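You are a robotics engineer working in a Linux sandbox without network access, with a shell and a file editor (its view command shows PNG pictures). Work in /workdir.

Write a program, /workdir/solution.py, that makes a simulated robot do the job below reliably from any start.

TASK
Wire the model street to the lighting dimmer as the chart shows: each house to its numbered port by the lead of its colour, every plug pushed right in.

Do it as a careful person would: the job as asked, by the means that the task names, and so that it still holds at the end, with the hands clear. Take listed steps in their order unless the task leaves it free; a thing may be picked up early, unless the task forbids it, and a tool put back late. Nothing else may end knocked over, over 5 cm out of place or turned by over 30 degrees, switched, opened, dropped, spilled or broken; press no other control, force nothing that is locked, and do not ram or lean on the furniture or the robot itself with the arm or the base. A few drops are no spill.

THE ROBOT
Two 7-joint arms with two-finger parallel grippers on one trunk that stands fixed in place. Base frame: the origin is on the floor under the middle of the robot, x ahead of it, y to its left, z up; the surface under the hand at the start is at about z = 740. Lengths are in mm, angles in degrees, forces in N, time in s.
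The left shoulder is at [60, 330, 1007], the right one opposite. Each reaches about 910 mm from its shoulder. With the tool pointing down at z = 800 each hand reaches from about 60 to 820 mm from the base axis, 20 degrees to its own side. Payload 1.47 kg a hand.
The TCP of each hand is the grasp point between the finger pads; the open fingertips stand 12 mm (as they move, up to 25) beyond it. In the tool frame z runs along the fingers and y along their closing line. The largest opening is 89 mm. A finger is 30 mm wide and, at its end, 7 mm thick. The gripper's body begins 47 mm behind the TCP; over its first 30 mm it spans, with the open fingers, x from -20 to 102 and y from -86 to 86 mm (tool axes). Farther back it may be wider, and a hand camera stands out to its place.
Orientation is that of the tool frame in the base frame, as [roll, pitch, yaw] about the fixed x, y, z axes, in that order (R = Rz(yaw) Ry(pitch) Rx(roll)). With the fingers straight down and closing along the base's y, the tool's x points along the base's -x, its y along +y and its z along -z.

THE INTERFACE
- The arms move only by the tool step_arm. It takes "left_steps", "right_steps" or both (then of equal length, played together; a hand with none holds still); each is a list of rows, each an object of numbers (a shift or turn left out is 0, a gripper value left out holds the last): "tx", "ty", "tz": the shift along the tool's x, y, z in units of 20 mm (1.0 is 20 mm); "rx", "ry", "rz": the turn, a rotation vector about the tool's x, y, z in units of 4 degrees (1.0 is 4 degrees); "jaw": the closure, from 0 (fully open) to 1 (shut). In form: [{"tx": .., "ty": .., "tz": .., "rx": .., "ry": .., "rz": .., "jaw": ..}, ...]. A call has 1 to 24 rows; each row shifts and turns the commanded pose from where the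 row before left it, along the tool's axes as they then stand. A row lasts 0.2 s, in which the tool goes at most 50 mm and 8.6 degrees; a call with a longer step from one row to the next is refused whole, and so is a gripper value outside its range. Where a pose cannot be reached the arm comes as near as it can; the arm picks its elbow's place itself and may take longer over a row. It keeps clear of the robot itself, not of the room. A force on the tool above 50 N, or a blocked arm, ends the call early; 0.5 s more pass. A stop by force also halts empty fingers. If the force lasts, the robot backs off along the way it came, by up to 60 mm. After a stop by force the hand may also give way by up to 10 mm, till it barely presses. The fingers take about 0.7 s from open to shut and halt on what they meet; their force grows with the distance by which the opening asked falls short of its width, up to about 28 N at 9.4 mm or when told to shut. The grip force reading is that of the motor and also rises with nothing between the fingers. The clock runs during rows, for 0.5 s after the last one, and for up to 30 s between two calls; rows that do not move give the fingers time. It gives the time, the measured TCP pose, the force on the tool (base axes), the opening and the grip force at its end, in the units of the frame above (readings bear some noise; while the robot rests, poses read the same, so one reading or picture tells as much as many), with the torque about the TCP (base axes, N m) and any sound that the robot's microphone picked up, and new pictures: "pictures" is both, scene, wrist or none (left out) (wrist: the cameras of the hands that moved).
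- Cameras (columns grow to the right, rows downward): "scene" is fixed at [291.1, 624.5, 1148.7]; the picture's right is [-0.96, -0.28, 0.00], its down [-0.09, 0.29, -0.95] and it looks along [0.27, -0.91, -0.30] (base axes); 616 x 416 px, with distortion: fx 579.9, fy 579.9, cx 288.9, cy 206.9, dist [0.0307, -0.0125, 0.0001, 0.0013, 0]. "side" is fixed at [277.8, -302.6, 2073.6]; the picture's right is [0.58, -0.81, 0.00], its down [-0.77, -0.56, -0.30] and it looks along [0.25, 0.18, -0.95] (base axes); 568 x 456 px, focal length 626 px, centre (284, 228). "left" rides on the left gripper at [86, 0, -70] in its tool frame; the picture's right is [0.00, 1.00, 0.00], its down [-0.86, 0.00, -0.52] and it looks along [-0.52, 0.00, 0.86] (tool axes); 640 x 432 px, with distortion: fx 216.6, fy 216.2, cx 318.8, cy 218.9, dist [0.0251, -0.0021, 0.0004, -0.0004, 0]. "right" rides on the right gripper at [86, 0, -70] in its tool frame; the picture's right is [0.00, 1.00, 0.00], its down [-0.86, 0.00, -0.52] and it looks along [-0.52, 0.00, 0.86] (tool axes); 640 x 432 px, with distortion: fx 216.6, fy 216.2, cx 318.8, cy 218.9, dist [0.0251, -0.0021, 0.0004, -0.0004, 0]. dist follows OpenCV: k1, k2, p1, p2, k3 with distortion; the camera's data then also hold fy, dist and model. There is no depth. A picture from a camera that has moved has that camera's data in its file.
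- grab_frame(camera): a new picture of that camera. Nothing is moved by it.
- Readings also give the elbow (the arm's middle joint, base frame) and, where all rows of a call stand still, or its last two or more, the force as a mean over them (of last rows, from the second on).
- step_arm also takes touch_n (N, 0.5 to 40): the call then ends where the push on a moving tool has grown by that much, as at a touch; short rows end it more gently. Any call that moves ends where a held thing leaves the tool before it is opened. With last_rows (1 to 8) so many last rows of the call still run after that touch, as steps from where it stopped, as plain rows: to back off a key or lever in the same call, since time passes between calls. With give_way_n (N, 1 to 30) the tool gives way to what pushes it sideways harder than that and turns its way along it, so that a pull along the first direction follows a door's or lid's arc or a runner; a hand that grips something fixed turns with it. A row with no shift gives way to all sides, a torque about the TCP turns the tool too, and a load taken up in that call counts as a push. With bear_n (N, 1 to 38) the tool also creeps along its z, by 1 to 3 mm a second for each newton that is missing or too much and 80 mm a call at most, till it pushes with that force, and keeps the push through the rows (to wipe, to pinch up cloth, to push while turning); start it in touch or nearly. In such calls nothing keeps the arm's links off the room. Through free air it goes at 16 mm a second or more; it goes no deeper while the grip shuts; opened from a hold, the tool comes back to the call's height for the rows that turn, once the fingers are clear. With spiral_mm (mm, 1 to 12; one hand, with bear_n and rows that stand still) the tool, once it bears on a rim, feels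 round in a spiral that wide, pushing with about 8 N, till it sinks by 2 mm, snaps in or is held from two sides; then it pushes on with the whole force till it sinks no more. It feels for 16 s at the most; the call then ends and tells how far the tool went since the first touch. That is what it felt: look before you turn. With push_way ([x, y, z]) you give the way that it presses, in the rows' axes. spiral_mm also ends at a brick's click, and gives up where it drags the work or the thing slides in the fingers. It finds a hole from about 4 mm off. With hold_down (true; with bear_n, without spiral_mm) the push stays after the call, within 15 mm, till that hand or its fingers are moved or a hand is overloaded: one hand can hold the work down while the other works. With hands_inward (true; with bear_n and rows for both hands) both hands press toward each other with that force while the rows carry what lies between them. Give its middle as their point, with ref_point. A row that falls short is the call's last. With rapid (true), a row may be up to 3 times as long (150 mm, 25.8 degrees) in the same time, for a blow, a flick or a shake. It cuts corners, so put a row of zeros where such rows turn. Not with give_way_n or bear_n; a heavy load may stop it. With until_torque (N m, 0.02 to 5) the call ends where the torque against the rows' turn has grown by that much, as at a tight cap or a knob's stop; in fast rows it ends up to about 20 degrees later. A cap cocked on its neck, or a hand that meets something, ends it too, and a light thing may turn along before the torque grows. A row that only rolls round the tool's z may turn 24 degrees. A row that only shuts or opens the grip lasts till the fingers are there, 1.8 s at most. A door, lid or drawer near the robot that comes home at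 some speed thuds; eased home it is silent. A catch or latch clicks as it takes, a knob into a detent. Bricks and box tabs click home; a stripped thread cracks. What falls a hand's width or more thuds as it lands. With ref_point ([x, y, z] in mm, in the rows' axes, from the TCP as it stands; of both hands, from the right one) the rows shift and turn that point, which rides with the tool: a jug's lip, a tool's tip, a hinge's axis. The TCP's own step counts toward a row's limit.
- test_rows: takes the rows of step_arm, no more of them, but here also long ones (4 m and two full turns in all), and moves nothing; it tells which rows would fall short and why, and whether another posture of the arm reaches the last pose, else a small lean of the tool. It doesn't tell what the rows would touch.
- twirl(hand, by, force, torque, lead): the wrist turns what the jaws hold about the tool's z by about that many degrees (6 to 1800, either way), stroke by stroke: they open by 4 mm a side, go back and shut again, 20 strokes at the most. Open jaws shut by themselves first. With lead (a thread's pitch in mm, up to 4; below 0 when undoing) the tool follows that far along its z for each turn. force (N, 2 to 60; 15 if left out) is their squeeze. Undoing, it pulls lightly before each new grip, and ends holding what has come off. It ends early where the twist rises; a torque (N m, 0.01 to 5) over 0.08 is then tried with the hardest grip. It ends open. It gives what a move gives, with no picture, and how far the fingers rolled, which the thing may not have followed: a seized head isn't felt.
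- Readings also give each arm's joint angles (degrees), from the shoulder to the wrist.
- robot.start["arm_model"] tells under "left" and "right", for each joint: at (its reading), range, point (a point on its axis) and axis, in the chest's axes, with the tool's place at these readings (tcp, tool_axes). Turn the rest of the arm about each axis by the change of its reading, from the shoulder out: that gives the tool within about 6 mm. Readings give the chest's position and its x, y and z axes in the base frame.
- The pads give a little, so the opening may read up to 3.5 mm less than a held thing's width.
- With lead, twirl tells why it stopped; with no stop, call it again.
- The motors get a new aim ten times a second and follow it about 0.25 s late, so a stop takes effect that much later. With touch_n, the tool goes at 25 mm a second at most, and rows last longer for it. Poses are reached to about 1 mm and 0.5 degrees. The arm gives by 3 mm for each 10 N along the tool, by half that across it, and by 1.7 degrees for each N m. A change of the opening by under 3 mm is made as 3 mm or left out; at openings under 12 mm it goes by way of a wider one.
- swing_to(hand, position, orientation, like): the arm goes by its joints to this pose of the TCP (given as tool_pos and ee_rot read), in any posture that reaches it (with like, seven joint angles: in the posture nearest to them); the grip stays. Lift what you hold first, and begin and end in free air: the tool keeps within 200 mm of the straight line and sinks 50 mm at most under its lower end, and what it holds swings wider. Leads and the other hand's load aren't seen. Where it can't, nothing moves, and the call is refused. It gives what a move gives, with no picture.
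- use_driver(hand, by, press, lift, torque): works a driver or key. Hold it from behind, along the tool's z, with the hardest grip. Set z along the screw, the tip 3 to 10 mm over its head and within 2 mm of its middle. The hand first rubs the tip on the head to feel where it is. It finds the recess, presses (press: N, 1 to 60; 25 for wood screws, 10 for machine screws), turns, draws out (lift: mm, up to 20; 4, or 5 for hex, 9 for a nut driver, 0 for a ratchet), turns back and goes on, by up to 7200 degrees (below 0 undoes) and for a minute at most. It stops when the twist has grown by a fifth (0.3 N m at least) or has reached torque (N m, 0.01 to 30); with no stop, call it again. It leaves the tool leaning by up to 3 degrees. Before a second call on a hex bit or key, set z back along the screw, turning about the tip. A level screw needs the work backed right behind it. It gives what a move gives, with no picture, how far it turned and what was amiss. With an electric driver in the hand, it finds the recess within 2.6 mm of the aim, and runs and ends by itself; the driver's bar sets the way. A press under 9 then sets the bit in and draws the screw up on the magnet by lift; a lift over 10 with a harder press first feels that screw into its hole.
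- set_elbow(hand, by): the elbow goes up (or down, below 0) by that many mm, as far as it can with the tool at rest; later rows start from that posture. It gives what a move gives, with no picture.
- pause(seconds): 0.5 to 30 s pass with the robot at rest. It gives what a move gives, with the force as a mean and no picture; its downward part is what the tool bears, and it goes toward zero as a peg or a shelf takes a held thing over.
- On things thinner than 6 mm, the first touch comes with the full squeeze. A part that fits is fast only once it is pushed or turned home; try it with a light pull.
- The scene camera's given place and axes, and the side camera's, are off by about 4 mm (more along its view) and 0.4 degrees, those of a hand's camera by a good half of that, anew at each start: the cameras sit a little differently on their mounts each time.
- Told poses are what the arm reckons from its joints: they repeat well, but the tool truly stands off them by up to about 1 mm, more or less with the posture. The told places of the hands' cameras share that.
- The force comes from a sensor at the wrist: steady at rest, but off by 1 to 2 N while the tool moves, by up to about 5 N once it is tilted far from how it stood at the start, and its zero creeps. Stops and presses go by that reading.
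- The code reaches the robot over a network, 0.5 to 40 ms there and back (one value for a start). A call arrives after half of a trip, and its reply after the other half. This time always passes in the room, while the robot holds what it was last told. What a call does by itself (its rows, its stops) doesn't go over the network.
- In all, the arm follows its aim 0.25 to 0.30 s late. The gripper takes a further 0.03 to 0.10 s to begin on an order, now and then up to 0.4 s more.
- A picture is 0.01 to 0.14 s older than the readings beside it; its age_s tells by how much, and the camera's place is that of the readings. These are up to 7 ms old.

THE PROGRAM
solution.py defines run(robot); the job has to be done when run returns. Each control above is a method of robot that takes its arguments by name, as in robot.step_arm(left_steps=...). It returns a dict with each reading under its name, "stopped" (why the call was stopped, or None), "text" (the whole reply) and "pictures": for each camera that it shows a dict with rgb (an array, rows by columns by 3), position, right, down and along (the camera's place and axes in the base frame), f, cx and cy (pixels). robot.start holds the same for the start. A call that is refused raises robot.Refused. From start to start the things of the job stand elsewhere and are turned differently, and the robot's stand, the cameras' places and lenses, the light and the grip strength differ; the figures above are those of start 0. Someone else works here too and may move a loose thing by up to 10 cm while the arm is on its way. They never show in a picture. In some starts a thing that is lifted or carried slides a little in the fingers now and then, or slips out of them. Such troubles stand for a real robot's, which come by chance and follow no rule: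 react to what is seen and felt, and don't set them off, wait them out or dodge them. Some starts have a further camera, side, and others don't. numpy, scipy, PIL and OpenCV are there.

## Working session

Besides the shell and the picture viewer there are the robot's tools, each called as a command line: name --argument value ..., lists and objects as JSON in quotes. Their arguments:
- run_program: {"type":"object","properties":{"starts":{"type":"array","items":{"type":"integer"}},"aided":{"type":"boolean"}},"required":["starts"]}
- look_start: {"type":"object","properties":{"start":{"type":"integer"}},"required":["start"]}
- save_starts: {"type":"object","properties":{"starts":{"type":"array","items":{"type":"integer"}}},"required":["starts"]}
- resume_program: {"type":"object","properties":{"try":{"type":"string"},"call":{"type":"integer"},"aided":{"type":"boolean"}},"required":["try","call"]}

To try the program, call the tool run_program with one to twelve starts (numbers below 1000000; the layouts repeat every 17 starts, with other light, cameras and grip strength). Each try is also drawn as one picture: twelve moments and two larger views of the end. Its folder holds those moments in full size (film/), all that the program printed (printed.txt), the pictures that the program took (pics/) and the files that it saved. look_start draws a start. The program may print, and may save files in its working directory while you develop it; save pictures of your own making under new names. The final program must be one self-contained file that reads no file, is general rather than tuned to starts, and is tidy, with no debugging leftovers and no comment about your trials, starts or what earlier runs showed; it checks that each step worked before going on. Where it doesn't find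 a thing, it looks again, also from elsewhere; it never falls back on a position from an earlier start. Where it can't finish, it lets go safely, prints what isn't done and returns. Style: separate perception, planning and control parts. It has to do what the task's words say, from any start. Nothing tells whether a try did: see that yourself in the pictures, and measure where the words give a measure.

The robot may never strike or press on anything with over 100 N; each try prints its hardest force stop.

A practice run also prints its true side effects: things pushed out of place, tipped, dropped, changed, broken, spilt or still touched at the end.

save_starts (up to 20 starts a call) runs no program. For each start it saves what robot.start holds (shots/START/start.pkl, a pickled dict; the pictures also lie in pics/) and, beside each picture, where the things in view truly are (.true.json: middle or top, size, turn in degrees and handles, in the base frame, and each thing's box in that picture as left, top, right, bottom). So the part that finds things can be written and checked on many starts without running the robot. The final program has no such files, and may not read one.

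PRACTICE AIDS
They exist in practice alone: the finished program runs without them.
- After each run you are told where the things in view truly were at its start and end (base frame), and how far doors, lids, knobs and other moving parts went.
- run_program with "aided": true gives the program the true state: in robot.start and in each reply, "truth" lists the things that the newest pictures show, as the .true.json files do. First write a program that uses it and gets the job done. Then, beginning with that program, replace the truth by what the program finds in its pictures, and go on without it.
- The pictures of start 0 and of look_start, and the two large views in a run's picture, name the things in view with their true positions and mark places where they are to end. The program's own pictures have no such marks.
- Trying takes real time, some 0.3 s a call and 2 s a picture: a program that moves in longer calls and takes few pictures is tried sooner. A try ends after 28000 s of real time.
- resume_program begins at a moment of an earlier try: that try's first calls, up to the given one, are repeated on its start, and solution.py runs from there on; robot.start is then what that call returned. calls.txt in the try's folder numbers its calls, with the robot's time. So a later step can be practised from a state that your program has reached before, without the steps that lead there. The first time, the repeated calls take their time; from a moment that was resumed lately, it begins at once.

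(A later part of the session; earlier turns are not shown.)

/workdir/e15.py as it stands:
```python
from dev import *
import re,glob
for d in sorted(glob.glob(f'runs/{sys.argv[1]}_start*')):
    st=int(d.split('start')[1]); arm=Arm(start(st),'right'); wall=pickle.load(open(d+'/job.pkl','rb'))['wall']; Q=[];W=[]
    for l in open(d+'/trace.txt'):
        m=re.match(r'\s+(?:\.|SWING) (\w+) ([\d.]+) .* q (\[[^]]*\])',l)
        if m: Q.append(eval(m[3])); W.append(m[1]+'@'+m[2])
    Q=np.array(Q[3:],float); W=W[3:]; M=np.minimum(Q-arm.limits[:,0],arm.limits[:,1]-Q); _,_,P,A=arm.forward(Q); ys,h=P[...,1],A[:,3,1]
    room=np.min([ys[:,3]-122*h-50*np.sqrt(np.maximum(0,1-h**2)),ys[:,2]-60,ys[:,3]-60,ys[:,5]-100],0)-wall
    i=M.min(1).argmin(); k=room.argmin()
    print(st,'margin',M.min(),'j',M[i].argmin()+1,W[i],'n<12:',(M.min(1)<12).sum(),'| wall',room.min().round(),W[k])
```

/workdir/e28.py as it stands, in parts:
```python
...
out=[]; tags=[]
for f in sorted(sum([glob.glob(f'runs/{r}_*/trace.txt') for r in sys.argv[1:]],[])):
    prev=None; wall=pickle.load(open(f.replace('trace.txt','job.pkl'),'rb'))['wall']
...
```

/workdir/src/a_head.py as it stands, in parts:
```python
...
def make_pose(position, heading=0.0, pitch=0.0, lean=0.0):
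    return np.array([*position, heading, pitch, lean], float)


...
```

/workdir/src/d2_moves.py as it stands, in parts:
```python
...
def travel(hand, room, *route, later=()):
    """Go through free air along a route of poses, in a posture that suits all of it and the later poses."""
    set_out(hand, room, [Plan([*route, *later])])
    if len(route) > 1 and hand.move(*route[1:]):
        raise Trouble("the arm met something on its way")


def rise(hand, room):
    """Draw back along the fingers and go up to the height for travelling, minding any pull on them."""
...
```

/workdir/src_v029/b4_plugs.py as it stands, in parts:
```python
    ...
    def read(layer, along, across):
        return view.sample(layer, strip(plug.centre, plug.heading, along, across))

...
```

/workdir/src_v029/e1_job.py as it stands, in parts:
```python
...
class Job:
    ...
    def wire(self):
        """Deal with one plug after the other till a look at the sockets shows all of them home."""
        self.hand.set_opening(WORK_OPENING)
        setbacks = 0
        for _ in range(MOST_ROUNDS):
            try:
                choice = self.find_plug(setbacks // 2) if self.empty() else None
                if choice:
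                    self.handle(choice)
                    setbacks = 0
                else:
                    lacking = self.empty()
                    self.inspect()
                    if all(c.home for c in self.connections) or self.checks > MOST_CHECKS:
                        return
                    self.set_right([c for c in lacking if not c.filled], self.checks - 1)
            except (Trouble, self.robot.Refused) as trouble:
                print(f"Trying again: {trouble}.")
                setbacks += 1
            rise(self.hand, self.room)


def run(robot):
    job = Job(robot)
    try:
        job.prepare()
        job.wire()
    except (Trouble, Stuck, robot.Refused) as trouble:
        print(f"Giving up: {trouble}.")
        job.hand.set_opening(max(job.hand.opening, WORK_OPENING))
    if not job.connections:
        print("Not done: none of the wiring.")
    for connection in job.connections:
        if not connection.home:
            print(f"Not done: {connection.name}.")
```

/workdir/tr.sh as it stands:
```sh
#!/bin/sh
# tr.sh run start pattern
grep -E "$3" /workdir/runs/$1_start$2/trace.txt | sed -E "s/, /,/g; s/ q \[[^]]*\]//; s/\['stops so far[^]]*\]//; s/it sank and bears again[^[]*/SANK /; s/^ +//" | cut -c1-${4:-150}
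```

run_program --starts '[119,103,104,107,108,109,110,111,113,114,116,118]'

```text
start 119: the program ran to its end; ended at 658 s after 305 calls; force stops 0; side effects: none; picture: runs/031_start119/film.png
truly, at the start (base frame, mm): red lead middle [512.0, 50.0, 742.0]; red jack plug middle [488.0, -77.0, 746.0], turned 159.0 degrees; red jack plug middle [446.0, -60.0, 746.0], turned 159.0 degrees; yellow lead middle [581.0, -378.0, 743.0]; yellow jack plug middle [605.0, -251.0, 746.0], turned -21.0 degrees; yellow jack plug middle [648.0, -268.0, 746.0], turned -21.0 degrees; green lead middle [608.0, -46.0, 742.0]; green jack plug middle [635.0, -173.0, 746.0], turned -178.0 degrees; green jack plug middle [590.0, -174.0, 746.0], turned -178.0 degrees; blue lead middle [546.0, -273.0, 742.0]; blue jack plug middle [482.0, -161.0, 746.0], turned 20.0 degrees; blue jack plug middle [525.0, -146.0, 746.0], turned 20.0 degrees; flat card box inner wall middle [573.0, 194.0, 741.0], turned to 0.0 degrees (shut 90.0, open 0.0); flat card box left front ear middle [467.0, 248.0, 741.0], turned to -0.0 degrees (shut 90.0, open 0.0); flat card box wall top middle [573.0, 221.0, 741.0], turned to -0.0 degrees (shut 90.0, open 0.0); flat card box front wall middle [573.0, 249.0, 741.0], turned to -0.0 degrees (shut 90.0, open 0.0)
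truly, at the end (base frame, mm): red lead middle [565.0, -89.0, 754.0]; red jack plug middle [657.0, 66.0, 774.0], turned -90.0 degrees; red jack plug middle [657.0, -246.0, 774.0], turned -90.0 degrees; yellow lead middle [644.0, -121.0, 752.0]; yellow jack plug middle [657.0, -196.0, 774.0], turned -90.0 degrees; yellow jack plug middle [657.0, 6.0, 774.0], turned -90.0 degrees; green lead middle [556.0, -202.0, 757.0]; green jack plug middle [657.0, -54.0, 774.0], turned -90.0 degrees; green jack plug middle [657.0, -346.0, 774.0], turned -90.0 degrees; blue lead middle [568.0, -230.0, 755.0]; blue jack plug middle [657.0, -114.0, 774.0], turned -90.0 degrees; blue jack plug middle [657.0, -296.0, 774.0], turned -90.0 degrees; wiring chart middle [904.0, -117.0, 873.0], turned -80.0 degrees
truly, parts that move: flat card box inner wall turns from 90 (shut) to 0 (open) degrees: 0 at the start, 0 to 0 on the way, 0 at the end; flat card box left front ear turns from 90 (shut) to 0 (open) degrees: -0 at the start, -0 to -0 on the way, 0 at the end; flat card box wall top turns from 90 (shut) to 0 (open) degrees: -0 at the start, -0 to -0 on the way, 0 at the end; flat card box front wall turns from 90 (shut) to 0 (open) degrees: -0 at the start, -0 to -0 on the way, -0 at the end; flat card box right front ear turns from 90 (shut) to 0 (open) degrees: -0 at the start, -0 to -0 on the way, 0 at the end

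start 103: the program ran to its end; ended at 551 s after 285 calls; force stops 0; side effects: none; picture: runs/031_start103/film.png
truly, at the start (base frame, mm): red lead middle [409.0, 61.0, 742.0]; red jack plug middle [443.0, -64.0, 746.0], turned -175.0 degrees; red jack plug middle [398.0, -68.0, 746.0], turned -175.0 degrees; yellow lead middle [594.0, -299.0, 743.0]; yellow jack plug middle [564.0, -192.0, 746.0], turned 35.0 degrees; yellow jack plug middle [600.0, -167.0, 746.0], turned 34.0 degrees; green lead middle [569.0, 43.0, 742.0]; green jack plug middle [553.0, -89.0, 746.0], turned 151.0 degrees; green jack plug middle [514.0, -67.0, 746.0], turned 151.0 degrees; blue lead middle [476.0, -364.0, 742.0]; blue jack plug middle [424.0, -246.0, 746.0], turned 13.0 degrees; blue jack plug middle [468.0, -235.0, 746.0], turned 13.0 degrees; flat card box inner wall middle [523.0, 194.0, 741.0], turned to 0.0 degrees (shut 90.0, open 0.0); flat card box wall top middle [523.0, 221.0, 741.0], turned to -0.0 degrees (shut 90.0, open 0.0); flat card box front wall middle [523.0, 249.0, 741.0], turned to -0.0 degrees (shut 90.0, open 0.0); flat card box left front ear middle [417.0, 248.0, 741.0], turned to -0.0 degrees (shut 90.0, open 0.0)
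truly, at the end (base frame, mm): red lead middle [511.0, -88.0, 755.0]; red jack plug middle [607.0, 66.0, 774.0], turned -90.0 degrees; red jack plug middle [607.0, -246.0, 774.0], turned -90.0 degrees; yellow lead middle [587.0, -101.0, 759.0]; yellow jack plug middle [607.0, -196.0, 774.0], turned -90.0 degrees; yellow jack plug middle [607.0, 6.0, 774.0], turned -90.0 degrees; green lead middle [513.0, -192.0, 753.0]; green jack plug middle [607.0, -54.0, 774.0], turned -90.0 degrees; green jack plug middle [607.0, -346.0, 774.0], turned -90.0 degrees; blue lead middle [551.0, -225.0, 765.0]; blue jack plug middle [607.0, -114.0, 774.0], turned -90.0 degrees; blue jack plug middle [607.0, -296.0, 774.0], turned -90.0 degrees; wiring chart middle [860.0, -168.0, 873.0], turned -96.0 degrees
truly, parts that move: flat card box inner wall turns from 90 (shut) to 0 (open) degrees: 0 at the start, 0 to 0 on the way, 0 at the end; flat card box wall top turns from 90 (shut) to 0 (open) degrees: -0 at the start, -0 to -0 on the way, -0 at the end; flat card box front wall turns from 90 (shut) to 0 (open) degrees: -0 at the start, -0 to -0 on the way, -0 at the end; flat card box left front ear turns from 90 (shut) to 0 (open) degrees: -0 at the start, -0 to -0 on the way, -0 at the end; flat card box right front ear turns from 90 (shut) to 0 (open) degrees: -0 at the start, -0 to -0 on the way, -0 at the end

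start 104: the program ran to its end; ended at 602 s after 284 calls; force stops 0; side effects: none; picture: runs/031_start104/film.png
truly, at the start (base frame, mm): red lead middle [509.0, 64.0, 742.0]; red jack plug middle [498.0, -64.0, 746.0], turned 165.0 degrees; red jack plug middle [454.0, -53.0, 746.0], turned 165.0 degrees; yellow lead middle [622.0, -395.0, 742.0]; yellow jack plug middle [560.0, -289.0, 746.0], turned 33.0 degrees; yellow jack plug middle [597.0, -265.0, 746.0], turned 33.0 degrees; green lead middle [638.0, 111.0, 743.0]; green jack plug middle [647.0, -22.0, 746.0], turned 157.0 degrees; green jack plug middle [605.0, -4.0, 746.0], turned 157.0 degrees; blue lead middle [468.0, -421.0, 742.0]; blue jack plug middle [436.0, -296.0, 746.0], turned -9.0 degrees; blue jack plug middle [480.0, -303.0, 746.0], turned -9.0 degrees; flat card box left front ear middle [467.0, 248.0, 741.0], turned to -0.0 degrees (shut 90.0, open 0.0); flat card box inner wall middle [573.0, 194.0, 741.0], turned to -0.0 degrees (shut 90.0, open 0.0); flat card box wall top middle [573.0, 221.0, 741.0], turned to -0.0 degrees (shut 90.0, open 0.0); flat card box front wall middle [573.0, 249.0, 741.0], turned to -0.0 degrees (shut 90.0, open 0.0)
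truly, at the end (base frame, mm): red lead middle [562.0, -92.0, 757.0]; red jack plug middle [657.0, 66.0, 774.0], turned -90.0 degrees; red jack plug middle [657.0, -246.0, 774.0], turned -90.0 degrees; yellow lead middle [572.0, -103.0, 753.0]; yellow jack plug middle [657.0, 6.0, 774.0], turned -90.0 degrees; yellow jack plug middle [657.0, -196.0, 774.0], turned -90.0 degrees; green lead middle [556.0, -202.0, 752.0]; green jack plug middle [657.0, -54.0, 774.0], turned -90.0 degrees; green jack plug middle [657.0, -346.0, 774.0], turned -90.0 degrees; blue lead middle [567.0, -218.0, 755.0]; blue jack plug middle [657.0, -114.0, 774.0], turned -90.0 degrees; blue jack plug middle [657.0, -296.0, 774.0], turned -90.0 degrees; wiring chart middle [957.0, -255.0, 873.0], turned -96.0 degrees
truly, parts that move: flat card box left front ear turns from 90 (shut) to 0 (open) degrees: -0 at the start, -0 to -0 on the way, 0 at the end; flat card box inner wall turns from 90 (shut) to 0 (open) degrees: -0 at the start, -0 to -0 on the way, 0 at the end; flat card box wall top turns from 90 (shut) to 0 (open) degrees: -0 at the start, -0 to -0 on the way, 0 at the end; flat card box front wall turns from 90 (shut) to 0 (open) degrees: -0 at the start, -0 to -0 on the way, -0 at the end; flat card box right front ear turns from 90 (shut) to 0 (open) degrees: -0 at the start, -0 to -0 on the way, 0 at the end

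start 107: the program ran to its end; ended at 609 s after 282 calls; force stops 0; side effects: none; picture: runs/031_start107/film.png
truly, at the start (base frame, mm): red lead middle [454.0, 34.0, 742.0]; red jack plug middle [500.0, -87.0, 746.0], turned -169.0 degrees; red jack plug middle [455.0, -95.0, 746.0], turned -169.0 degrees; yellow lead middle [517.0, -396.0, 742.0]; yellow jack plug middle [482.0, -271.0, 746.0], turned 6.0 degrees; yellow jack plug middle [527.0, -267.0, 746.0], turned 6.0 degrees; green lead middle [620.0, -7.0, 742.0]; green jack plug middle [628.0, -139.0, 746.0], turned 161.0 degrees; green jack plug middle [585.0, -125.0, 746.0], turned 161.0 degrees; blue lead middle [528.0, -304.0, 743.0]; blue jack plug middle [479.0, -184.0, 746.0], turned 10.0 degrees; blue jack plug middle [525.0, -175.0, 746.0], turned 11.0 degrees; flat card box inner wall middle [573.0, 194.0, 741.0], turned to 0.0 degrees (shut 90.0, open 0.0); flat card box wall top middle [573.0, 221.0, 741.0], turned to -0.0 degrees (shut 90.0, open 0.0); flat card box front wall middle [573.0, 249.0, 741.0], turned to -0.0 degrees (shut 90.0, open 0.0); flat card box left front ear middle [467.0, 248.0, 741.0], turned to -0.0 degrees (shut 90.0, open 0.0)
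truly, at the end (base frame, mm): red lead middle [587.0, -74.0, 753.0]; red jack plug middle [657.0, -246.0, 774.0], turned -90.0 degrees; red jack plug middle [657.0, 66.0, 774.0], turned -90.0 degrees; yellow lead middle [565.0, -100.0, 755.0]; yellow jack plug middle [657.0, 6.0, 774.0], turned -90.0 degrees; yellow jack plug middle [657.0, -196.0, 774.0], turned -90.0 degrees; green lead middle [557.0, -203.0, 757.0]; green jack plug middle [657.0, -54.0, 774.0], turned -90.0 degrees; green jack plug middle [657.0, -346.0, 774.0], turned -90.0 degrees; blue lead middle [556.0, -222.0, 755.0]; blue jack plug middle [657.0, -114.0, 774.0], turned -90.0 degrees; blue jack plug middle [657.0, -296.0, 774.0], turned -90.0 degrees; wiring chart middle [877.0, -126.0, 873.0], turned -90.0 degrees
truly, parts that move: flat card box inner wall turns from 90 (shut) to 0 (open) degrees: 0 at the start, 0 to 0 on the way, 0 at the end; flat card box wall top turns from 90 (shut) to 0 (open) degrees: -0 at the start, -0 to -0 on the way, -0 at the end; flat card box front wall turns from 90 (shut) to 0 (open) degrees: -0 at the start, -0 to -0 on the way, -0 at the end; flat card box left front ear turns from 90 (shut) to 0 (open) degrees: -0 at the start, -0 to -0 on the way, -0 at the end; flat card box right front ear turns from 90 (shut) to 0 (open) degrees: -0 at the start, -0 to -0 on the way, -0 at the end
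Trying again: the fingers landed on something.

start 108: the program ran to its end; ended at 605 s after 287 calls; force stops 0; side effects: none; picture: runs/031_start108/film.png
truly, at the start (base frame, mm): red lead middle [363.0, 21.0, 740.0]; red jack plug middle [440.0, -82.0, 746.0], turned -153.0 degrees; red jack plug middle [399.0, -103.0, 746.0], turned -153.0 degrees; yellow lead middle [583.0, -408.0, 742.0]; yellow jack plug middle [526.0, -292.0, 746.0], turned 16.0 degrees; yellow jack plug middle [569.0, -280.0, 746.0], turned 16.0 degrees; green lead middle [589.0, 46.0, 742.0]; green jack plug middle [602.0, -86.0, 746.0], turned 157.0 degrees; green jack plug middle [561.0, -69.0, 746.0], turned 157.0 degrees; blue lead middle [418.0, -337.0, 742.0]; blue jack plug middle [383.0, -213.0, 746.0], turned 5.0 degrees; blue jack plug middle [429.0, -209.0, 746.0], turned 5.0 degrees; flat card box inner wall middle [523.0, 194.0, 741.0], turned to 0.0 degrees (shut 90.0, open 0.0); flat card box left front ear middle [417.0, 248.0, 741.0], turned to -0.0 degrees (shut 90.0, open 0.0); flat card box wall top middle [523.0, 221.0, 741.0], turned to -0.0 degrees (shut 90.0, open 0.0); flat card box front wall middle [523.0, 249.0, 741.0], turned to -0.0 degrees (shut 90.0, open 0.0)
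truly, at the end (base frame, mm): red lead middle [549.0, -90.0, 762.0]; red jack plug middle [607.0, -246.0, 774.0], turned -90.0 degrees; red jack plug middle [607.0, 66.0, 774.0], turned -90.0 degrees; yellow lead middle [517.0, -100.0, 756.0]; yellow jack plug middle [607.0, 6.0, 774.0], turned -90.0 degrees; yellow jack plug middle [607.0, -196.0, 774.0], turned -90.0 degrees; green lead middle [507.0, -203.0, 752.0]; green jack plug middle [607.0, -54.0, 774.0], turned -90.0 degrees; green jack plug middle [607.0, -346.0, 774.0], turned -90.0 degrees; blue lead middle [533.0, -230.0, 764.0]; blue jack plug middle [607.0, -114.0, 774.0], turned -90.0 degrees; blue jack plug middle [607.0, -296.0, 774.0], turned -90.0 degrees; wiring chart middle [859.0, -150.0, 873.0], turned -96.0 degrees
truly, parts that move: flat card box inner wall turns from 90 (shut) to 0 (open) degrees: 0 at the start, 0 to 0 on the way, 0 at the end; flat card box left front ear turns from 90 (shut) to 0 (open) degrees: -0 at the start, -0 to -0 on the way, -0 at the end; flat card box wall top turns from 90 (shut) to 0 (open) degrees: -0 at the start, -0 to -0 on the way, -0 at the end; flat card box front wall turns from 90 (shut) to 0 (open) degrees: -0 at the start, -0 to -0 on the way, -0 at the end; flat card box right front ear turns from 90 (shut) to 0 (open) degrees: -0 at the start, -0 to -0 on the way, -0 at the end

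start 109: the program ran to its end; ended at 596 s after 289 calls; force stops 0; side effects: none; picture: runs/031_start109/film.png
truly, at the start (base frame, mm): red lead middle [540.0, 81.0, 743.0]; red jack plug middle [514.0, -47.0, 746.0], turned 158.0 degrees; red jack plug middle [471.0, -27.0, 746.0], turned 160.0 degrees; yellow lead middle [562.0, -420.0, 743.0]; yellow jack plug middle [549.0, -294.0, 746.0], turned -26.0 degrees; yellow jack plug middle [589.0, -313.0, 746.0], turned -26.0 degrees; green lead middle [502.0, 53.0, 743.0]; green jack plug middle [602.0, -31.0, 746.0], turned -141.0 degrees; green jack plug middle [566.0, -58.0, 746.0], turned -143.0 degrees; blue lead middle [601.0, -338.0, 742.0]; blue jack plug middle [582.0, -211.0, 746.0], turned -2.0 degrees; blue jack plug middle [628.0, -212.0, 746.0], turned -2.0 degrees; flat card box inner wall middle [573.0, 194.0, 741.0], turned to 0.0 degrees (shut 90.0, open 0.0); flat card box left front ear middle [467.0, 248.0, 741.0], turned to -0.0 degrees (shut 90.0, open 0.0); flat card box wall top middle [573.0, 221.0, 741.0], turned to -0.0 degrees (shut 90.0, open 0.0); flat card box front wall middle [573.0, 249.0, 741.0], turned to -0.0 degrees (shut 90.0, open 0.0)
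truly, at the end (base frame, mm): red lead middle [620.0, -78.0, 753.0]; red jack plug middle [657.0, -246.0, 774.0], turned -90.0 degrees; red jack plug middle [657.0, 66.0, 774.0], turned -90.0 degrees; yellow lead middle [571.0, -115.0, 753.0]; yellow jack plug middle [657.0, 6.0, 774.0], turned -90.0 degrees; yellow jack plug middle [657.0, -196.0, 774.0], turned -90.0 degrees; green lead middle [556.0, -194.0, 755.0]; green jack plug middle [657.0, -54.0, 774.0], turned -90.0 degrees; green jack plug middle [657.0, -346.0, 774.0], turned -90.0 degrees; blue lead middle [556.0, -230.0, 751.0]; blue jack plug middle [657.0, -114.0, 774.0], turned -90.0 degrees; blue jack plug middle [657.0, -296.0, 774.0], turned -90.0 degrees; wiring chart middle [918.0, -225.0, 873.0], turned -101.0 degrees
truly, parts that move: flat card box inner wall turns from 90 (shut) to 0 (open) degrees: 0 at the start, 0 to 0 on the way, 0 at the end; flat card box left front ear turns from 90 (shut) to 0 (open) degrees: -0 at the start, -0 to -0 on the way, -0 at the end; flat card box wall top turns from 90 (shut) to 0 (open) degrees: -0 at the start, -0 to -0 on the way, -0 at the end; flat card box front wall turns from 90 (shut) to 0 (open) degrees: -0 at the start, -0 to -0 on the way, -0 at the end; flat card box right front ear turns from 90 (shut) to 0 (open) degrees: -0 at the start, -0 to -0 on the way, -0 at the end

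start 110: the program ran to its end; ended at 604 s after 288 calls; force stops 0; side effects: none; picture: runs/031_start110/film.png
truly, at the start (base frame, mm): red lead middle [490.0, 21.0, 742.0]; red jack plug middle [497.0, -108.0, 746.0], turned 173.0 degrees; red jack plug middle [452.0, -102.0, 746.0], turned 173.0 degrees; yellow lead middle [567.0, -427.0, 742.0]; yellow jack plug middle [554.0, -303.0, 746.0], turned -15.0 degrees; yellow jack plug middle [597.0, -314.0, 746.0], turned -15.0 degrees; green lead middle [571.0, 86.0, 742.0]; green jack plug middle [606.0, -33.0, 746.0], turned -166.0 degrees; green jack plug middle [562.0, -44.0, 746.0], turned -166.0 degrees; blue lead middle [450.0, -341.0, 742.0]; blue jack plug middle [440.0, -212.0, 746.0], turned -6.0 degrees; blue jack plug middle [485.0, -217.0, 746.0], turned -6.0 degrees; flat card box left front ear middle [467.0, 248.0, 741.0], turned to -0.0 degrees (shut 90.0, open 0.0); flat card box inner wall middle [573.0, 194.0, 741.0], turned to 0.0 degrees (shut 90.0, open 0.0); flat card box wall top middle [573.0, 221.0, 741.0], turned to 0.0 degrees (shut 90.0, open 0.0); flat card box front wall middle [573.0, 249.0, 741.0], turned to -0.0 degrees (shut 90.0, open 0.0)
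truly, at the end (base frame, mm): red lead middle [591.0, -81.0, 755.0]; red jack plug middle [657.0, 66.0, 774.0], turned -90.0 degrees; red jack plug middle [657.0, -246.0, 774.0], turned -90.0 degrees; yellow lead middle [567.0, -118.0, 750.0]; yellow jack plug middle [657.0, 6.0, 774.0], turned -90.0 degrees; yellow jack plug middle [657.0, -196.0, 774.0], turned -90.0 degrees; green lead middle [561.0, -188.0, 755.0]; green jack plug middle [657.0, -54.0, 774.0], turned -90.0 degrees; green jack plug middle [657.0, -346.0, 774.0], turned -90.0 degrees; blue lead middle [593.0, -219.0, 758.0]; blue jack plug middle [657.0, -114.0, 774.0], turned -90.0 degrees; blue jack plug middle [657.0, -296.0, 774.0], turned -90.0 degrees; wiring chart middle [877.0, -180.0, 873.0], turned -98.0 degrees
truly, parts that move: flat card box left front ear turns from 90 (shut) to 0 (open) degrees: -0 at the start, -0 to -0 on the way, -0 at the end; flat card box inner wall turns from 90 (shut) to 0 (open) degrees: 0 at the start, 0 to 0 on the way, 0 at the end; flat card box wall top turns from 90 (shut) to 0 (open) degrees: 0 at the start, 0 to 0 on the way, 0 at the end; flat card box front wall turns from 90 (shut) to 0 (open) degrees: -0 at the start, -0 to -0 on the way, -0 at the end; flat card box right front ear turns from 90 (shut) to 0 (open) degrees: -0 at the start, -0 to -0 on the way, -0 at the end

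start 111: the program ran to its end; ended at 621 s after 283 calls; force stops 0; side effects: none; picture: runs/031_start111/film.png
truly, at the start (base frame, mm): red lead middle [548.0, 8.0, 743.0]; red jack plug middle [499.0, -112.0, 746.0], turned 146.0 degrees; red jack plug middle [459.0, -86.0, 746.0], turned 149.0 degrees; yellow lead middle [556.0, -400.0, 743.0]; yellow jack plug middle [554.0, -272.0, 746.0], turned -4.0 degrees; yellow jack plug middle [599.0, -277.0, 746.0], turned -10.0 degrees; green lead middle [571.0, -44.0, 743.0]; green jack plug middle [627.0, -165.0, 746.0], turned -167.0 degrees; green jack plug middle [579.0, -168.0, 746.0], turned -162.0 degrees; blue lead middle [501.0, -339.0, 742.0]; blue jack plug middle [464.0, -215.0, 746.0], turned 7.0 degrees; blue jack plug middle [509.0, -210.0, 746.0], turned 5.0 degrees; flat card box inner wall middle [573.0, 194.0, 741.0], turned to 0.0 degrees (shut 90.0, open 0.0); flat card box left front ear middle [467.0, 248.0, 741.0], turned to -0.0 degrees (shut 90.0, open 0.0); flat card box wall top middle [573.0, 221.0, 741.0], turned to -0.0 degrees (shut 90.0, open 0.0); flat card box front wall middle [573.0, 249.0, 741.0], turned to -0.0 degrees (shut 90.0, open 0.0)
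truly, at the end (base frame, mm): red lead middle [600.0, -70.0, 760.0]; red jack plug middle [657.0, -246.0, 774.0], turned -90.0 degrees; red jack plug middle [657.0, 66.0, 774.0], turned -90.0 degrees; yellow lead middle [577.0, -116.0, 761.0]; yellow jack plug middle [657.0, 6.0, 774.0], turned -90.0 degrees; yellow jack plug middle [657.0, -196.0, 774.0], turned -90.0 degrees; green lead middle [558.0, -199.0, 753.0]; green jack plug middle [657.0, -54.0, 774.0], turned -90.0 degrees; green jack plug middle [657.0, -346.0, 774.0], turned -90.0 degrees; blue lead middle [573.0, -186.0, 766.0]; blue jack plug middle [657.0, -296.0, 774.0], turned -90.0 degrees; blue jack plug middle [657.0, -114.0, 774.0], turned -90.0 degrees; wiring chart middle [921.0, -228.0, 873.0], turned -99.0 degrees
truly, parts that move: flat card box inner wall turns from 90 (shut) to 0 (open) degrees: 0 at the start, 0 to 0 on the way, 0 at the end; flat card box left front ear turns from 90 (shut) to 0 (open) degrees: -0 at the start, -0 to -0 on the way, -0 at the end; flat card box wall top turns from 90 (shut) to 0 (open) degrees: -0 at the start, -0 to -0 on the way, -0 at the end; flat card box front wall turns from 90 (shut) to 0 (open) degrees: -0 at the start, -0 to -0 on the way, -0 at the end; flat card box right front ear turns from 90 (shut) to 0 (open) degrees: -0 at the start, -0 to -0 on the way, -0 at the end

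start 113: the program ran to its end; ended at 506 s after 262 calls; force stops 0; side effects: none; picture: runs/031_start113/film.png
truly, at the start (base frame, mm): red lead middle [340.0, 61.0, 742.0]; red jack plug middle [366.0, -65.0, 746.0], turned -178.0 degrees; red jack plug middle [321.0, -66.0, 746.0], turned -178.0 degrees; yellow lead middle [492.0, -350.0, 742.0]; yellow jack plug middle [494.0, -221.0, 746.0], turned -11.0 degrees; yellow jack plug middle [538.0, -229.0, 746.0], turned -11.0 degrees; green lead middle [464.0, 0.0, 742.0]; green jack plug middle [465.0, -130.0, 746.0], turned 170.0 degrees; green jack plug middle [420.0, -122.0, 746.0], turned 170.0 degrees; blue lead middle [351.0, -299.0, 742.0]; blue jack plug middle [338.0, -170.0, 746.0], turned -5.0 degrees; blue jack plug middle [383.0, -174.0, 746.0], turned -5.0 degrees; flat card box inner wall middle [473.0, 194.0, 741.0], turned to 0.0 degrees (shut 90.0, open 0.0); flat card box wall top middle [473.0, 221.0, 741.0], turned to -0.0 degrees (shut 90.0, open 0.0); flat card box left front ear middle [367.0, 248.0, 741.0], turned to -0.0 degrees (shut 90.0, open 0.0); flat card box front wall middle [473.0, 249.0, 741.0], turned to -0.0 degrees (shut 90.0, open 0.0)
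truly, at the end (base frame, mm): red lead middle [461.0, -90.0, 755.0]; red jack plug middle [557.0, 66.0, 774.0], turned -90.0 degrees; red jack plug middle [557.0, -246.0, 774.0], turned -90.0 degrees; yellow lead middle [524.0, -75.0, 750.0]; yellow jack plug middle [557.0, -196.0, 774.0], turned -90.0 degrees; yellow jack plug middle [557.0, 6.0, 774.0], turned -90.0 degrees; green lead middle [488.0, -200.0, 757.0]; green jack plug middle [557.0, -346.0, 774.0], turned -90.0 degrees; green jack plug middle [557.0, -54.0, 774.0], turned -90.0 degrees; blue lead middle [491.0, -239.0, 765.0]; blue jack plug middle [557.0, -296.0, 774.0], turned -90.0 degrees; blue jack plug middle [557.0, -114.0, 774.0], turned -90.0 degrees; wiring chart middle [831.0, -126.0, 873.0], turned -89.0 degrees
truly, parts that move: flat card box inner wall turns from 90 (shut) to 0 (open) degrees: 0 at the start, 0 to 0 on the way, 0 at the end; flat card box wall top turns from 90 (shut) to 0 (open) degrees: -0 at the start, -0 to -0 on the way, -0 at the end; flat card box left front ear turns from 90 (shut) to 0 (open) degrees: -0 at the start, -0 to -0 on the way, -0 at the end; flat card box front wall turns from 90 (shut) to 0 (open) degrees: -0 at the start, -0 to -0 on the way, -0 at the end; flat card box right front ear turns from 90 (shut) to 0 (open) degrees: -0 at the start, -0 to -0 on the way, -0 at the end

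start 114: the program ran to its end; ended at 583 s after 294 calls; force stops 0; side effects: none; picture: runs/031_start114/film.png
truly, at the start (base frame, mm): red lead middle [499.0, 41.0, 742.0]; red jack plug middle [518.0, -87.0, 746.0], turned 178.0 degrees; red jack plug middle [472.0, -85.0, 746.0], turned 178.0 degrees; yellow lead middle [598.0, -396.0, 743.0]; yellow jack plug middle [578.0, -268.0, 746.0], turned -1.0 degrees; yellow jack plug middle [624.0, -269.0, 746.0], turned -2.0 degrees; green lead middle [590.0, -41.0, 742.0]; green jack plug middle [609.0, -169.0, 746.0], turned 178.0 degrees; green jack plug middle [563.0, -168.0, 746.0], turned 178.0 degrees; blue lead middle [534.0, -286.0, 742.0]; blue jack plug middle [467.0, -175.0, 746.0], turned 21.0 degrees; blue jack plug middle [509.0, -159.0, 746.0], turned 21.0 degrees; flat card box inner wall middle [573.0, 194.0, 741.0], turned to 0.0 degrees (shut 90.0, open 0.0); flat card box left front ear middle [467.0, 248.0, 741.0], turned to -0.0 degrees (shut 90.0, open 0.0); flat card box wall top middle [573.0, 221.0, 741.0], turned to -0.0 degrees (shut 90.0, open 0.0); flat card box front wall middle [573.0, 249.0, 741.0], turned to -0.0 degrees (shut 90.0, open 0.0)
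truly, at the end (base frame, mm): red lead middle [561.0, -90.0, 754.0]; red jack plug middle [657.0, 66.0, 774.0], turned -90.0 degrees; red jack plug middle [657.0, -246.0, 774.0], turned -90.0 degrees; yellow lead middle [624.0, -73.0, 751.0]; yellow jack plug middle [657.0, -196.0, 774.0], turned -90.0 degrees; yellow jack plug middle [657.0, 6.0, 774.0], turned -90.0 degrees; green lead middle [555.0, -203.0, 757.0]; green jack plug middle [657.0, -54.0, 774.0], turned -90.0 degrees; green jack plug middle [657.0, -346.0, 774.0], turned -90.0 degrees; blue lead middle [580.0, -247.0, 759.0]; blue jack plug middle [657.0, -114.0, 774.0], turned -90.0 degrees; blue jack plug middle [657.0, -296.0, 774.0], turned -90.0 degrees; wiring chart middle [875.0, -89.0, 873.0], turned -85.0 degrees
truly, parts that move: flat card box inner wall turns from 90 (shut) to 0 (open) degrees: 0 at the start, 0 to 0 on the way, 0 at the end; flat card box left front ear turns from 90 (shut) to 0 (open) degrees: -0 at the start, -0 to -0 on the way, -0 at the end; flat card box wall top turns from 90 (shut) to 0 (open) degrees: -0 at the start, -0 to -0 on the way, -0 at the end; flat card box front wall turns from 90 (shut) to 0 (open) degrees: -0 at the start, -0 to -0 on the way, -0 at the end; flat card box right front ear turns from 90 (shut) to 0 (open) degrees: -0 at the start, -0 to -0 on the way, -0 at the end

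start 116: the program ran to its end; ended at 551 s after 267 calls; force stops 0; side effects: none; picture: runs/031_start116/film.png
truly, at the start (base frame, mm): red lead middle [475.0, 100.0, 742.0]; red jack plug middle [490.0, -22.0, 746.0], turned 179.0 degrees; red jack plug middle [444.0, -21.0, 746.0], turned 179.0 degrees; yellow lead middle [562.0, -409.0, 742.0]; yellow jack plug middle [597.0, -285.0, 746.0], turned -26.0 degrees; yellow jack plug middle [638.0, -305.0, 746.0], turned -26.0 degrees; green lead middle [623.0, 77.0, 742.0]; green jack plug middle [640.0, -51.0, 746.0], turned 178.0 degrees; green jack plug middle [595.0, -49.0, 746.0], turned 177.0 degrees; blue lead middle [533.0, -274.0, 742.0]; blue jack plug middle [486.0, -165.0, 746.0], turned 31.0 degrees; blue jack plug middle [525.0, -142.0, 746.0], turned 31.0 degrees; flat card box inner wall middle [573.0, 194.0, 741.0], turned to -0.0 degrees (shut 90.0, open 0.0); flat card box wall top middle [573.0, 221.0, 741.0], turned to -0.0 degrees (shut 90.0, open 0.0); flat card box left front ear middle [467.0, 248.0, 741.0], turned to -0.0 degrees (shut 90.0, open 0.0); flat card box front wall middle [573.0, 249.0, 741.0], turned to 0.0 degrees (shut 90.0, open 0.0)
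truly, at the end (base frame, mm): red lead middle [584.0, -74.0, 755.0]; red jack plug middle [657.0, -246.0, 774.0], turned -90.0 degrees; red jack plug middle [657.0, 66.0, 774.0], turned -90.0 degrees; yellow lead middle [597.0, -111.0, 764.0]; yellow jack plug middle [657.0, 6.0, 774.0], turned -90.0 degrees; yellow jack plug middle [657.0, -196.0, 774.0], turned -90.0 degrees; green lead middle [555.0, -198.0, 756.0]; green jack plug middle [657.0, -54.0, 774.0], turned -90.0 degrees; green jack plug middle [657.0, -346.0, 774.0], turned -90.0 degrees; blue lead middle [562.0, -225.0, 756.0]; blue jack plug middle [657.0, -296.0, 774.0], turned -90.0 degrees; blue jack plug middle [657.0, -114.0, 774.0], turned -91.0 degrees; wiring chart middle [908.0, -198.0, 873.0], turned -92.0 degrees
truly, parts that move: flat card box inner wall turns from 90 (shut) to 0 (open) degrees: -0 at the start, -0 to -0 on the way, 0 at the end; flat card box wall top turns from 90 (shut) to 0 (open) degrees: -0 at the start, -0 to -0 on the way, 0 at the end; flat card box left front ear turns from 90 (shut) to 0 (open) degrees: -0 at the start, -0 to -0 on the way, 0 at the end; flat card box front wall turns from 90 (shut) to 0 (open) degrees: 0 at the start, 0 to 0 on the way, -0 at the end; flat card box right front ear turns from 90 (shut) to 0 (open) degrees: -0 at the start, -0 to -0 on the way, 0 at the end

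start 118: the program ran to its end; ended at 548 s after 259 calls; force stops 0; side effects: none; picture: runs/031_start118/film.png
truly, at the start (base frame, mm): red lead middle [479.0, 126.0, 742.0]; red jack plug middle [523.0, 1.0, 746.0], turned 171.0 degrees; red jack plug middle [478.0, 8.0, 746.0], turned 171.0 degrees; yellow lead middle [548.0, -358.0, 742.0]; yellow jack plug middle [572.0, -228.0, 746.0], turned -38.0 degrees; yellow jack plug middle [607.0, -255.0, 746.0], turned -38.0 degrees; green lead middle [604.0, 79.0, 742.0]; green jack plug middle [610.0, -52.0, 746.0], turned 150.0 degrees; green jack plug middle [571.0, -30.0, 746.0], turned 150.0 degrees; blue lead middle [473.0, -439.0, 743.0]; blue jack plug middle [446.0, -335.0, 746.0], turned 13.0 degrees; blue jack plug middle [490.0, -325.0, 746.0], turned 13.0 degrees; flat card box inner wall middle [573.0, 194.0, 741.0], turned to 0.0 degrees (shut 90.0, open 0.0); flat card box left front ear middle [467.0, 248.0, 741.0], turned to -0.0 degrees (shut 90.0, open 0.0); flat card box wall top middle [573.0, 221.0, 741.0], turned to 0.0 degrees (shut 90.0, open 0.0); flat card box front wall middle [573.0, 249.0, 741.0], turned to -0.0 degrees (shut 90.0, open 0.0)
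truly, at the end (base frame, mm): red lead middle [589.0, -87.0, 762.0]; red jack plug middle [657.0, -246.0, 774.0], turned -90.0 degrees; red jack plug middle [657.0, 66.0, 774.0], turned -90.0 degrees; yellow lead middle [560.0, -109.0, 756.0]; yellow jack plug middle [657.0, 6.0, 774.0], turned -90.0 degrees; yellow jack plug middle [657.0, -196.0, 774.0], turned -90.0 degrees; green lead middle [558.0, -192.0, 751.0]; green jack plug middle [657.0, -54.0, 774.0], turned -90.0 degrees; green jack plug middle [657.0, -346.0, 774.0], turned -90.0 degrees; blue lead middle [569.0, -219.0, 755.0]; blue jack plug middle [657.0, -114.0, 774.0], turned -90.0 degrees; blue jack plug middle [657.0, -296.0, 774.0], turned -90.0 degrees; wiring chart middle [923.0, -163.0, 873.0], turned -73.0 degrees
truly, parts that move: flat card box inner wall turns from 90 (shut) to 0 (open) degrees: 0 at the start, 0 to 0 on the way, 0 at the end; flat card box left front ear turns from 90 (shut) to 0 (open) degrees: -0 at the start, -0 to -0 on the way, -0 at the end; flat card box wall top turns from 90 (shut) to 0 (open) degrees: 0 at the start, 0 to 0 on the way, 0 at the end; flat card box front wall turns from 90 (shut) to 0 (open) degrees: -0 at the start, -0 to -0 on the way, -0 at the end; flat card box right front ear turns from 90 (shut) to 0 (open) degrees: -0 at the start, -0 to -0 on the way, -0 at the end
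Trying again: the fingers landed on something.
Trying again: the fingers landed on something.
```

```bash
cd /workdir; cp -r src src_v031; python3 sm.py 031 | grep -v gaps; python3 e28.py 031 | head -8; python3 e15.py 031 | tail -13 | cut -c1-160; ./tr.sh 031 118 "landed" ; grep -B5 "landed" runs/031_start118/trace.txt runs/031_start107/trace.txt | sed -E "s/, /,/g; s/ q \[[^]]*\]//; s/^runs.031_start//; s/trace.txt//" | grep -E "approach|grip" | cut -c1-200
```

```text
031_start103 551.5 ^ | y:L12 l-25 -36,30 ^ | y t234 >5 ^ | y short left:slide 0,-18 ^ | y short 0,-18 ^ | y spiral >-197 ^ | g:L4 18,-12 ^ | g >-55 ^ | g >-347 ^ | r >65 ^ | r >-247 ^ | b t257 >-114 ^ | b e-17 >-297 
031_start104 602.4 ^ | g:L12 l25 -42,-36 ^ | g >-54 ^ | g:L12 e-20 -24,-12 ^ | g:L7 -12,-6 ^ | g >-346 ^ | y >-196 ^ | y:L12 e22 12,12 ^ | y t264 >5 ^ | r >65 ^ | r spiral >-246 ^ | b spiral >-296 ^ | b t282 >-114 
031_start107 609.0 ^ | g l20 >-54 ^ | g spiral >-345 ^ | r spiral >-245 ^ | r >66 ^ | b:L4 e-11 18,0 ^ | b >-295 ^ | b:L12hi e-11 24,0 ^ | b t266 >-114 ^ | y:L7 -18,0 ^ | y t260 >6 ^ | y !the fingers landed on something. ^ | y >-196 
031_start108 605.1 ^ | y >-196 ^ | g:L12 l25 -42,-42 ^ | g spiral >-54 ^ | g:L12 -6,-18 ^ | g >-346 ^ | y:L4 -30,30 ^ | y t339 spiral >6 ^ | r >66 ^ | r e-14 >-246 ^ | b t265 >-114 ^ | b:L4 e-17 66,-18 ^ | b >-296 
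031_start109 595.8 ^ | b l-15 >-295 ^ | b t272 >-113 ^ | g >-53 ^ | g >-345 ^ ^ | y:L4 -84,30 ^ | r >-245 ^ | r >67 ^ | y:L12 e-14 short -48,36 touch:go_up ^ | y e-27 >-195 ^ | y:L7 e-39 6,-30 ^ | y t293 >7 
031_start110 604.0 ^ | g spiral >-53 ^ | g >-346 ^ | y:L12 e25 0,18 ^ | y >-195 ^ | y:L12 e-29 -6,-12 ^ | y t295 >8 ^ | r >-245 ^ | r:L12 e-15 -12,18 ^ | r t315 spiral >68 ^ | b t276 >-113 ^ | b:L12 -18,-18 ^ | b t180 >-296 
031_start111 621.4 ^ | g l15 spiral >-54 ^ | g >-346 ^ | y >-196 ^ | y:L12 e29 6,12 ^ | y t288 >6 ^ | b >-296 ^ | b:L4 e-60 -30,-18 ^ | b t238 >-114 ^ | r >66 ^ | r:L12 -6,18 ^ | r:L12 -6,18 ^ | r >-246 
031_start113 506.4 ^ | y l-20 t281 spiral >5 ^ | y t217 >-196 ^ | g >-54 ^ | g:L7 e-40 -12,12 ^ | g >-346 ^ | b t275 >-114 ^ | b >-296 ^ | r >65 ^ | r >-246 
031_start114 583.1 ^ | y l-15 t272 >6 ^ | g >-54 ^ | g >-345 ^ | y:L12 18,18 ^ | y t205 >-196 ^ | r >66 ^ | r >-245 ^ | b:L4 -48,-36 ^ 24,-12 ^ | b spiral NOSNAP >-295 SH:True ^ | b t236 >-114 
031_start116 550.5 ^ | g l20 spiral >-54 ^ | g:L4 -12,-6 ^ | y l-20 >-196 ^ | y t357 >6 ^ | g >-346 ^ | r >-246 ^ | r spiral >66 ^ | b:L4 -60,-54 ^ -48,84 ^ | b >-296 ^ | b e-21 >-114 
031_start118 548.3 ^ | g spiral >-54 ^ | y >-197 ^ | y t340 >6 ^ !the fingers landed on something. ^ !the fingers landed on something. ^65 | g:L12hi 18,-36 ^ | g >-347 ^ | b >-297 ^ | b t258 >-114 ^ | r spiral >66 ^ | r >-247 
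031_start119 657.6 ^ | y l-20 t291 spiral >7 ^ | g l20 >-53 ^ | g >-346 ^ | y:L12hi e-11 18,12 ^ | y >-196 ^ | r >67 ^ | r >-246 ^ | b:L4 e-14 48,18 ^ | b:L12 18,6 ^ | b spiral NOSNAP >-296 SH:True ^ | b:L7 24,-18 ^ | b t259 >-114 
227
[[ 14.    6.3  76.    2.4 352.9 340.7]
 [ 21.2  15.4 141.    4.1 359.7 356.5]
 [ 25.   20.2 204.6   6.6 465.8 374.3]
 [ 29.1  24.2 261.1   7.7 496.7 395.3]
 [ 31.7  26.5 318.    9.2 555.3 449.5]]
bad 0 {'travel': (0, 153), 'go_above': (0, 74)}
sink hist [138  89   0   0   0   0   0   0] stray [227   0   0   0   0   0   0]
103 margin 13.0 j 7 go_up@546.8 n<12: 0 | wall 25.0 go_above@508.9
104 margin 11.0 j 7 go_up@531.6 n<12: 1 | wall 26.0 travel@602.4
107 margin 11.0 j 7 travel@40.4 n<12: 3 | wall 20.0 travel@609.0
108 margin 13.0 j 7 go_up@591.2 n<12: 0 | wall 33.0 step@448.2
109 margin 11.0 j 7 travel@38.9 n<12: 2 | wall 23.0 go_above@302.1
110 margin 11.0 j 7 travel@39.9 n<12: 2 | wall 18.0 travel@604.0
111 margin 11.0 j 7 travel@40.1 n<12: 2 | wall 31.0 go_above@327.4
113 margin 13.0 j 7 go_up@161.8 n<12: 0 | wall 28.0 go_above@457.2
114 margin 11.0 j 7 travel@40.4 n<12: 2 | wall 24.0 travel@336.2
116 margin 10.0 j 7 go_up@169.4 n<12: 1 | wall 29.0 go_above@433.5
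118 margin 11.0 j 7 travel@35.9 n<12: 3 | wall 24.0 carry@524.5
119 margin 12.0 j 7 travel@35.5 n<12: 0 | wall 24.0 travel@657.6
>> Trying again: the fingers landed on something.
>> Trying again: the fingers landed on something.
118/-# approach [green[578.3,-40.1,746.0] h-110 q1.00,G[568.2,-67.3,764.5,-110.3,0.0,0.0] o15.5 w4 touch loose e0 c7.3,[to->[0,0,0],0,0]]
118/-   . grip 214.8 [568.0,-66.7,780.0,-110.3,-0.3,0.1] F [0,0,0] g 0.1 op 15.7  
118/-   . grip 217.3 [568.0,-67.3,767.7,-110.3,0.1,0.0] F [0,0,1] g 0.1 op 16.0 TOUCH 
118/-# approach [green[578.1,-42.5,746.0] h-100 q0.94,G[573.1,-71.1,764.5,-100.0,0.0,0.0] o15.5 w4 touch loose e15 c8.7,[to->[0,0,0],0,0]]
118/-   . grip 237.7 [573.0,-70.8,780.3,-100.3,-0.2,0.2] F [1,0,0] g 0.0 op 16.0  
118/-   . grip 240.0 [573.6,-70.4,768.3,-100.3,-0.2,0.2] F [0,0,1] g 0.4 op 16.0 TOUCH 
107/-# approach [yellow[587.7,-275.9,746.0] h24 q0.96,G[580.4,-279.1,764.9,23.8,0.0,0.0] o18 w12 touch firm e0 c0.3,[to->[670.2,-195.5,774.0],0,-23.96]]
107/-   . grip 532.0 [580.6,-279.4,780.4,23.6,-0.0,0.1] F [0,0,0] g 0.1 op 18.1  
107/-   . grip 533.9 [580.6,-279.5,772.6,23.6,-0.0,0.1] F [0,0,0] g 0.4 op 18.1 TOUCH Traceback (most recent call last):
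  File "/workdir/e28.py", line 25, in <module>
    print(name,m.sum(),np.round(c*[100,1],2),np.round(np.percentile(r,[0,10,50,90,100]),2))
                                                      ~~~~~~~~~~~~~^^^^^^^^^^^^^^^^^^^^
    return _quantile_unchecked(
        a, q, axis, out, overwrite_input, method, keepdims, weights)
    return _ureduce(a,
                    func=_quantile_ureduce_func,
    ...<5 lines>...
                    overwrite_input=overwrite_input,
                    method=method)
    r = func(a, **kwargs)
    result = _quantile(arr,
                       quantiles=q,
    ...<2 lines>...
                       out=out,
                       weights=wgt)
    slices_having_nans = np.isnan(arr[-1, ...])
                                  ~~~^^^^^^^^^
IndexError: index -1 is out of bounds for axis 0 with size 0
```

```bash
cd /workdir && python3 - <<'E'
p='src/e1_job.py'; s=open(p).read()
s=s.replace('''            rise(self.hand, self.room)


def run(robot):''','''            rise(self.hand, self.room)

    def withdraw(self):
        travel(self.hand, self.room, make_pose(self.room.middle + [-130, 0, 200]))


def run(robot):''').replace("        job.wire()\n","        job.wire()\n        job.withdraw()\n")
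open(p,'w').write(s)
E
./mk.sh final; awk 'length>120{print FILENAME":"FNR": "$0}' src/[a-y]*.py
```

```text
src/b2_sockets.py:54:         if all(guess[0].centre[1] < row[-1].centre[1] - 30 or guess[-1].centre[1] > row[0].centre[1] + 30 for row in rows):
src/b3_chart.py:99:             best = max(best, cv2.matchTemplate(label[:, first:first + width + 14], template, cv2.TM_CCOEFF_NORMED).max())
src/b4_plugs.py:128:     return np.float32(0.8 * body / body.sum() + 0.2 * boot / boot.sum() - 0.6 * around / around.sum()), np.float32(0.3 * pin / pin.sum())
src/b4_plugs.py:141:     guesses = [Plug(colour, grid[i, j], headings[k]) for k, i, j in sorted(peaks, key=lambda peak: -answers[tuple(peak)])[:60]]
src/c1_arm.py:43:         """Least-motion steps toward the poses, as the robot takes them, with the first few joints held. Also gives the misses."""
src/c1_arm.py:78:         """The joints along a swing into each posture: the upper arm moves evenly, the rest keeps the tool near a straight line."""
src/c2_room.py:22:         self.blocks = [(Socket(plug.centre, plug.heading), (BODY_BACK if plug.centre[2] <= LYING_Z else BOOT_END, -5, -6),
src/c2_room.py:62:             nearest = np.minimum(nearest, np.linalg.norm(np.maximum(beyond, 0), axis=-1) + np.minimum(beyond.max(-1), 0))
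src/c2_room.py:105:     straight = np.array([np.linspace(make_pose(start[:3], first[3] - turn, *start[4:]), first, steps) for turn in turns])
src/c2_room.py:118:     costs = 0.4 * arm.strain(tracks[:, 2:], room.wall).max(1) + lack(clearance, 15, 4) + np.min([*map(onward, plans)], 0)
src/d2_moves.py:36:         costs = [hand.strain_on([*first, top + change]) + 3 * change.any() + np.abs(change).sum() / 30 for change in changes]
src/d2_moves.py:63:     sinking = (grasp.opening - grasp.width) / 2 * np.tan(np.radians(abs(grasp.pose[5])))  # the lower tip rises as it shuts
src/d2_moves.py:99:     if not hand.move(at_height(down, max(hand.pose[2], down[2] + 25)), at_height(down, down[2] + 18), stride=20, touch_n=10):
src/d2_moves.py:149:         giving = np.clip(0.15 * self.force @ socket.left, -1, 1) * socket.left + np.clip(0.2 * self.force[2], -1.5, 1.5) * UP
src/e1_job.py:123:                       find_lying(view, colour, self.room.area, self.seated_plugs(colour), len(self.empty(colour)), self.loose)]
src/e1_job.py:151:             grasp = choose_grasp(cord_grasps(hand.look(), colour, around(grasp.pose, 25), anchors), room, self.tried, grasp.pose[3])
src/e1_job.py:270:             fits = [(c, *fit_seated(view, c.colour, c.socket)) for c in self.connections if any(c.socket is s for s in row)]
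```

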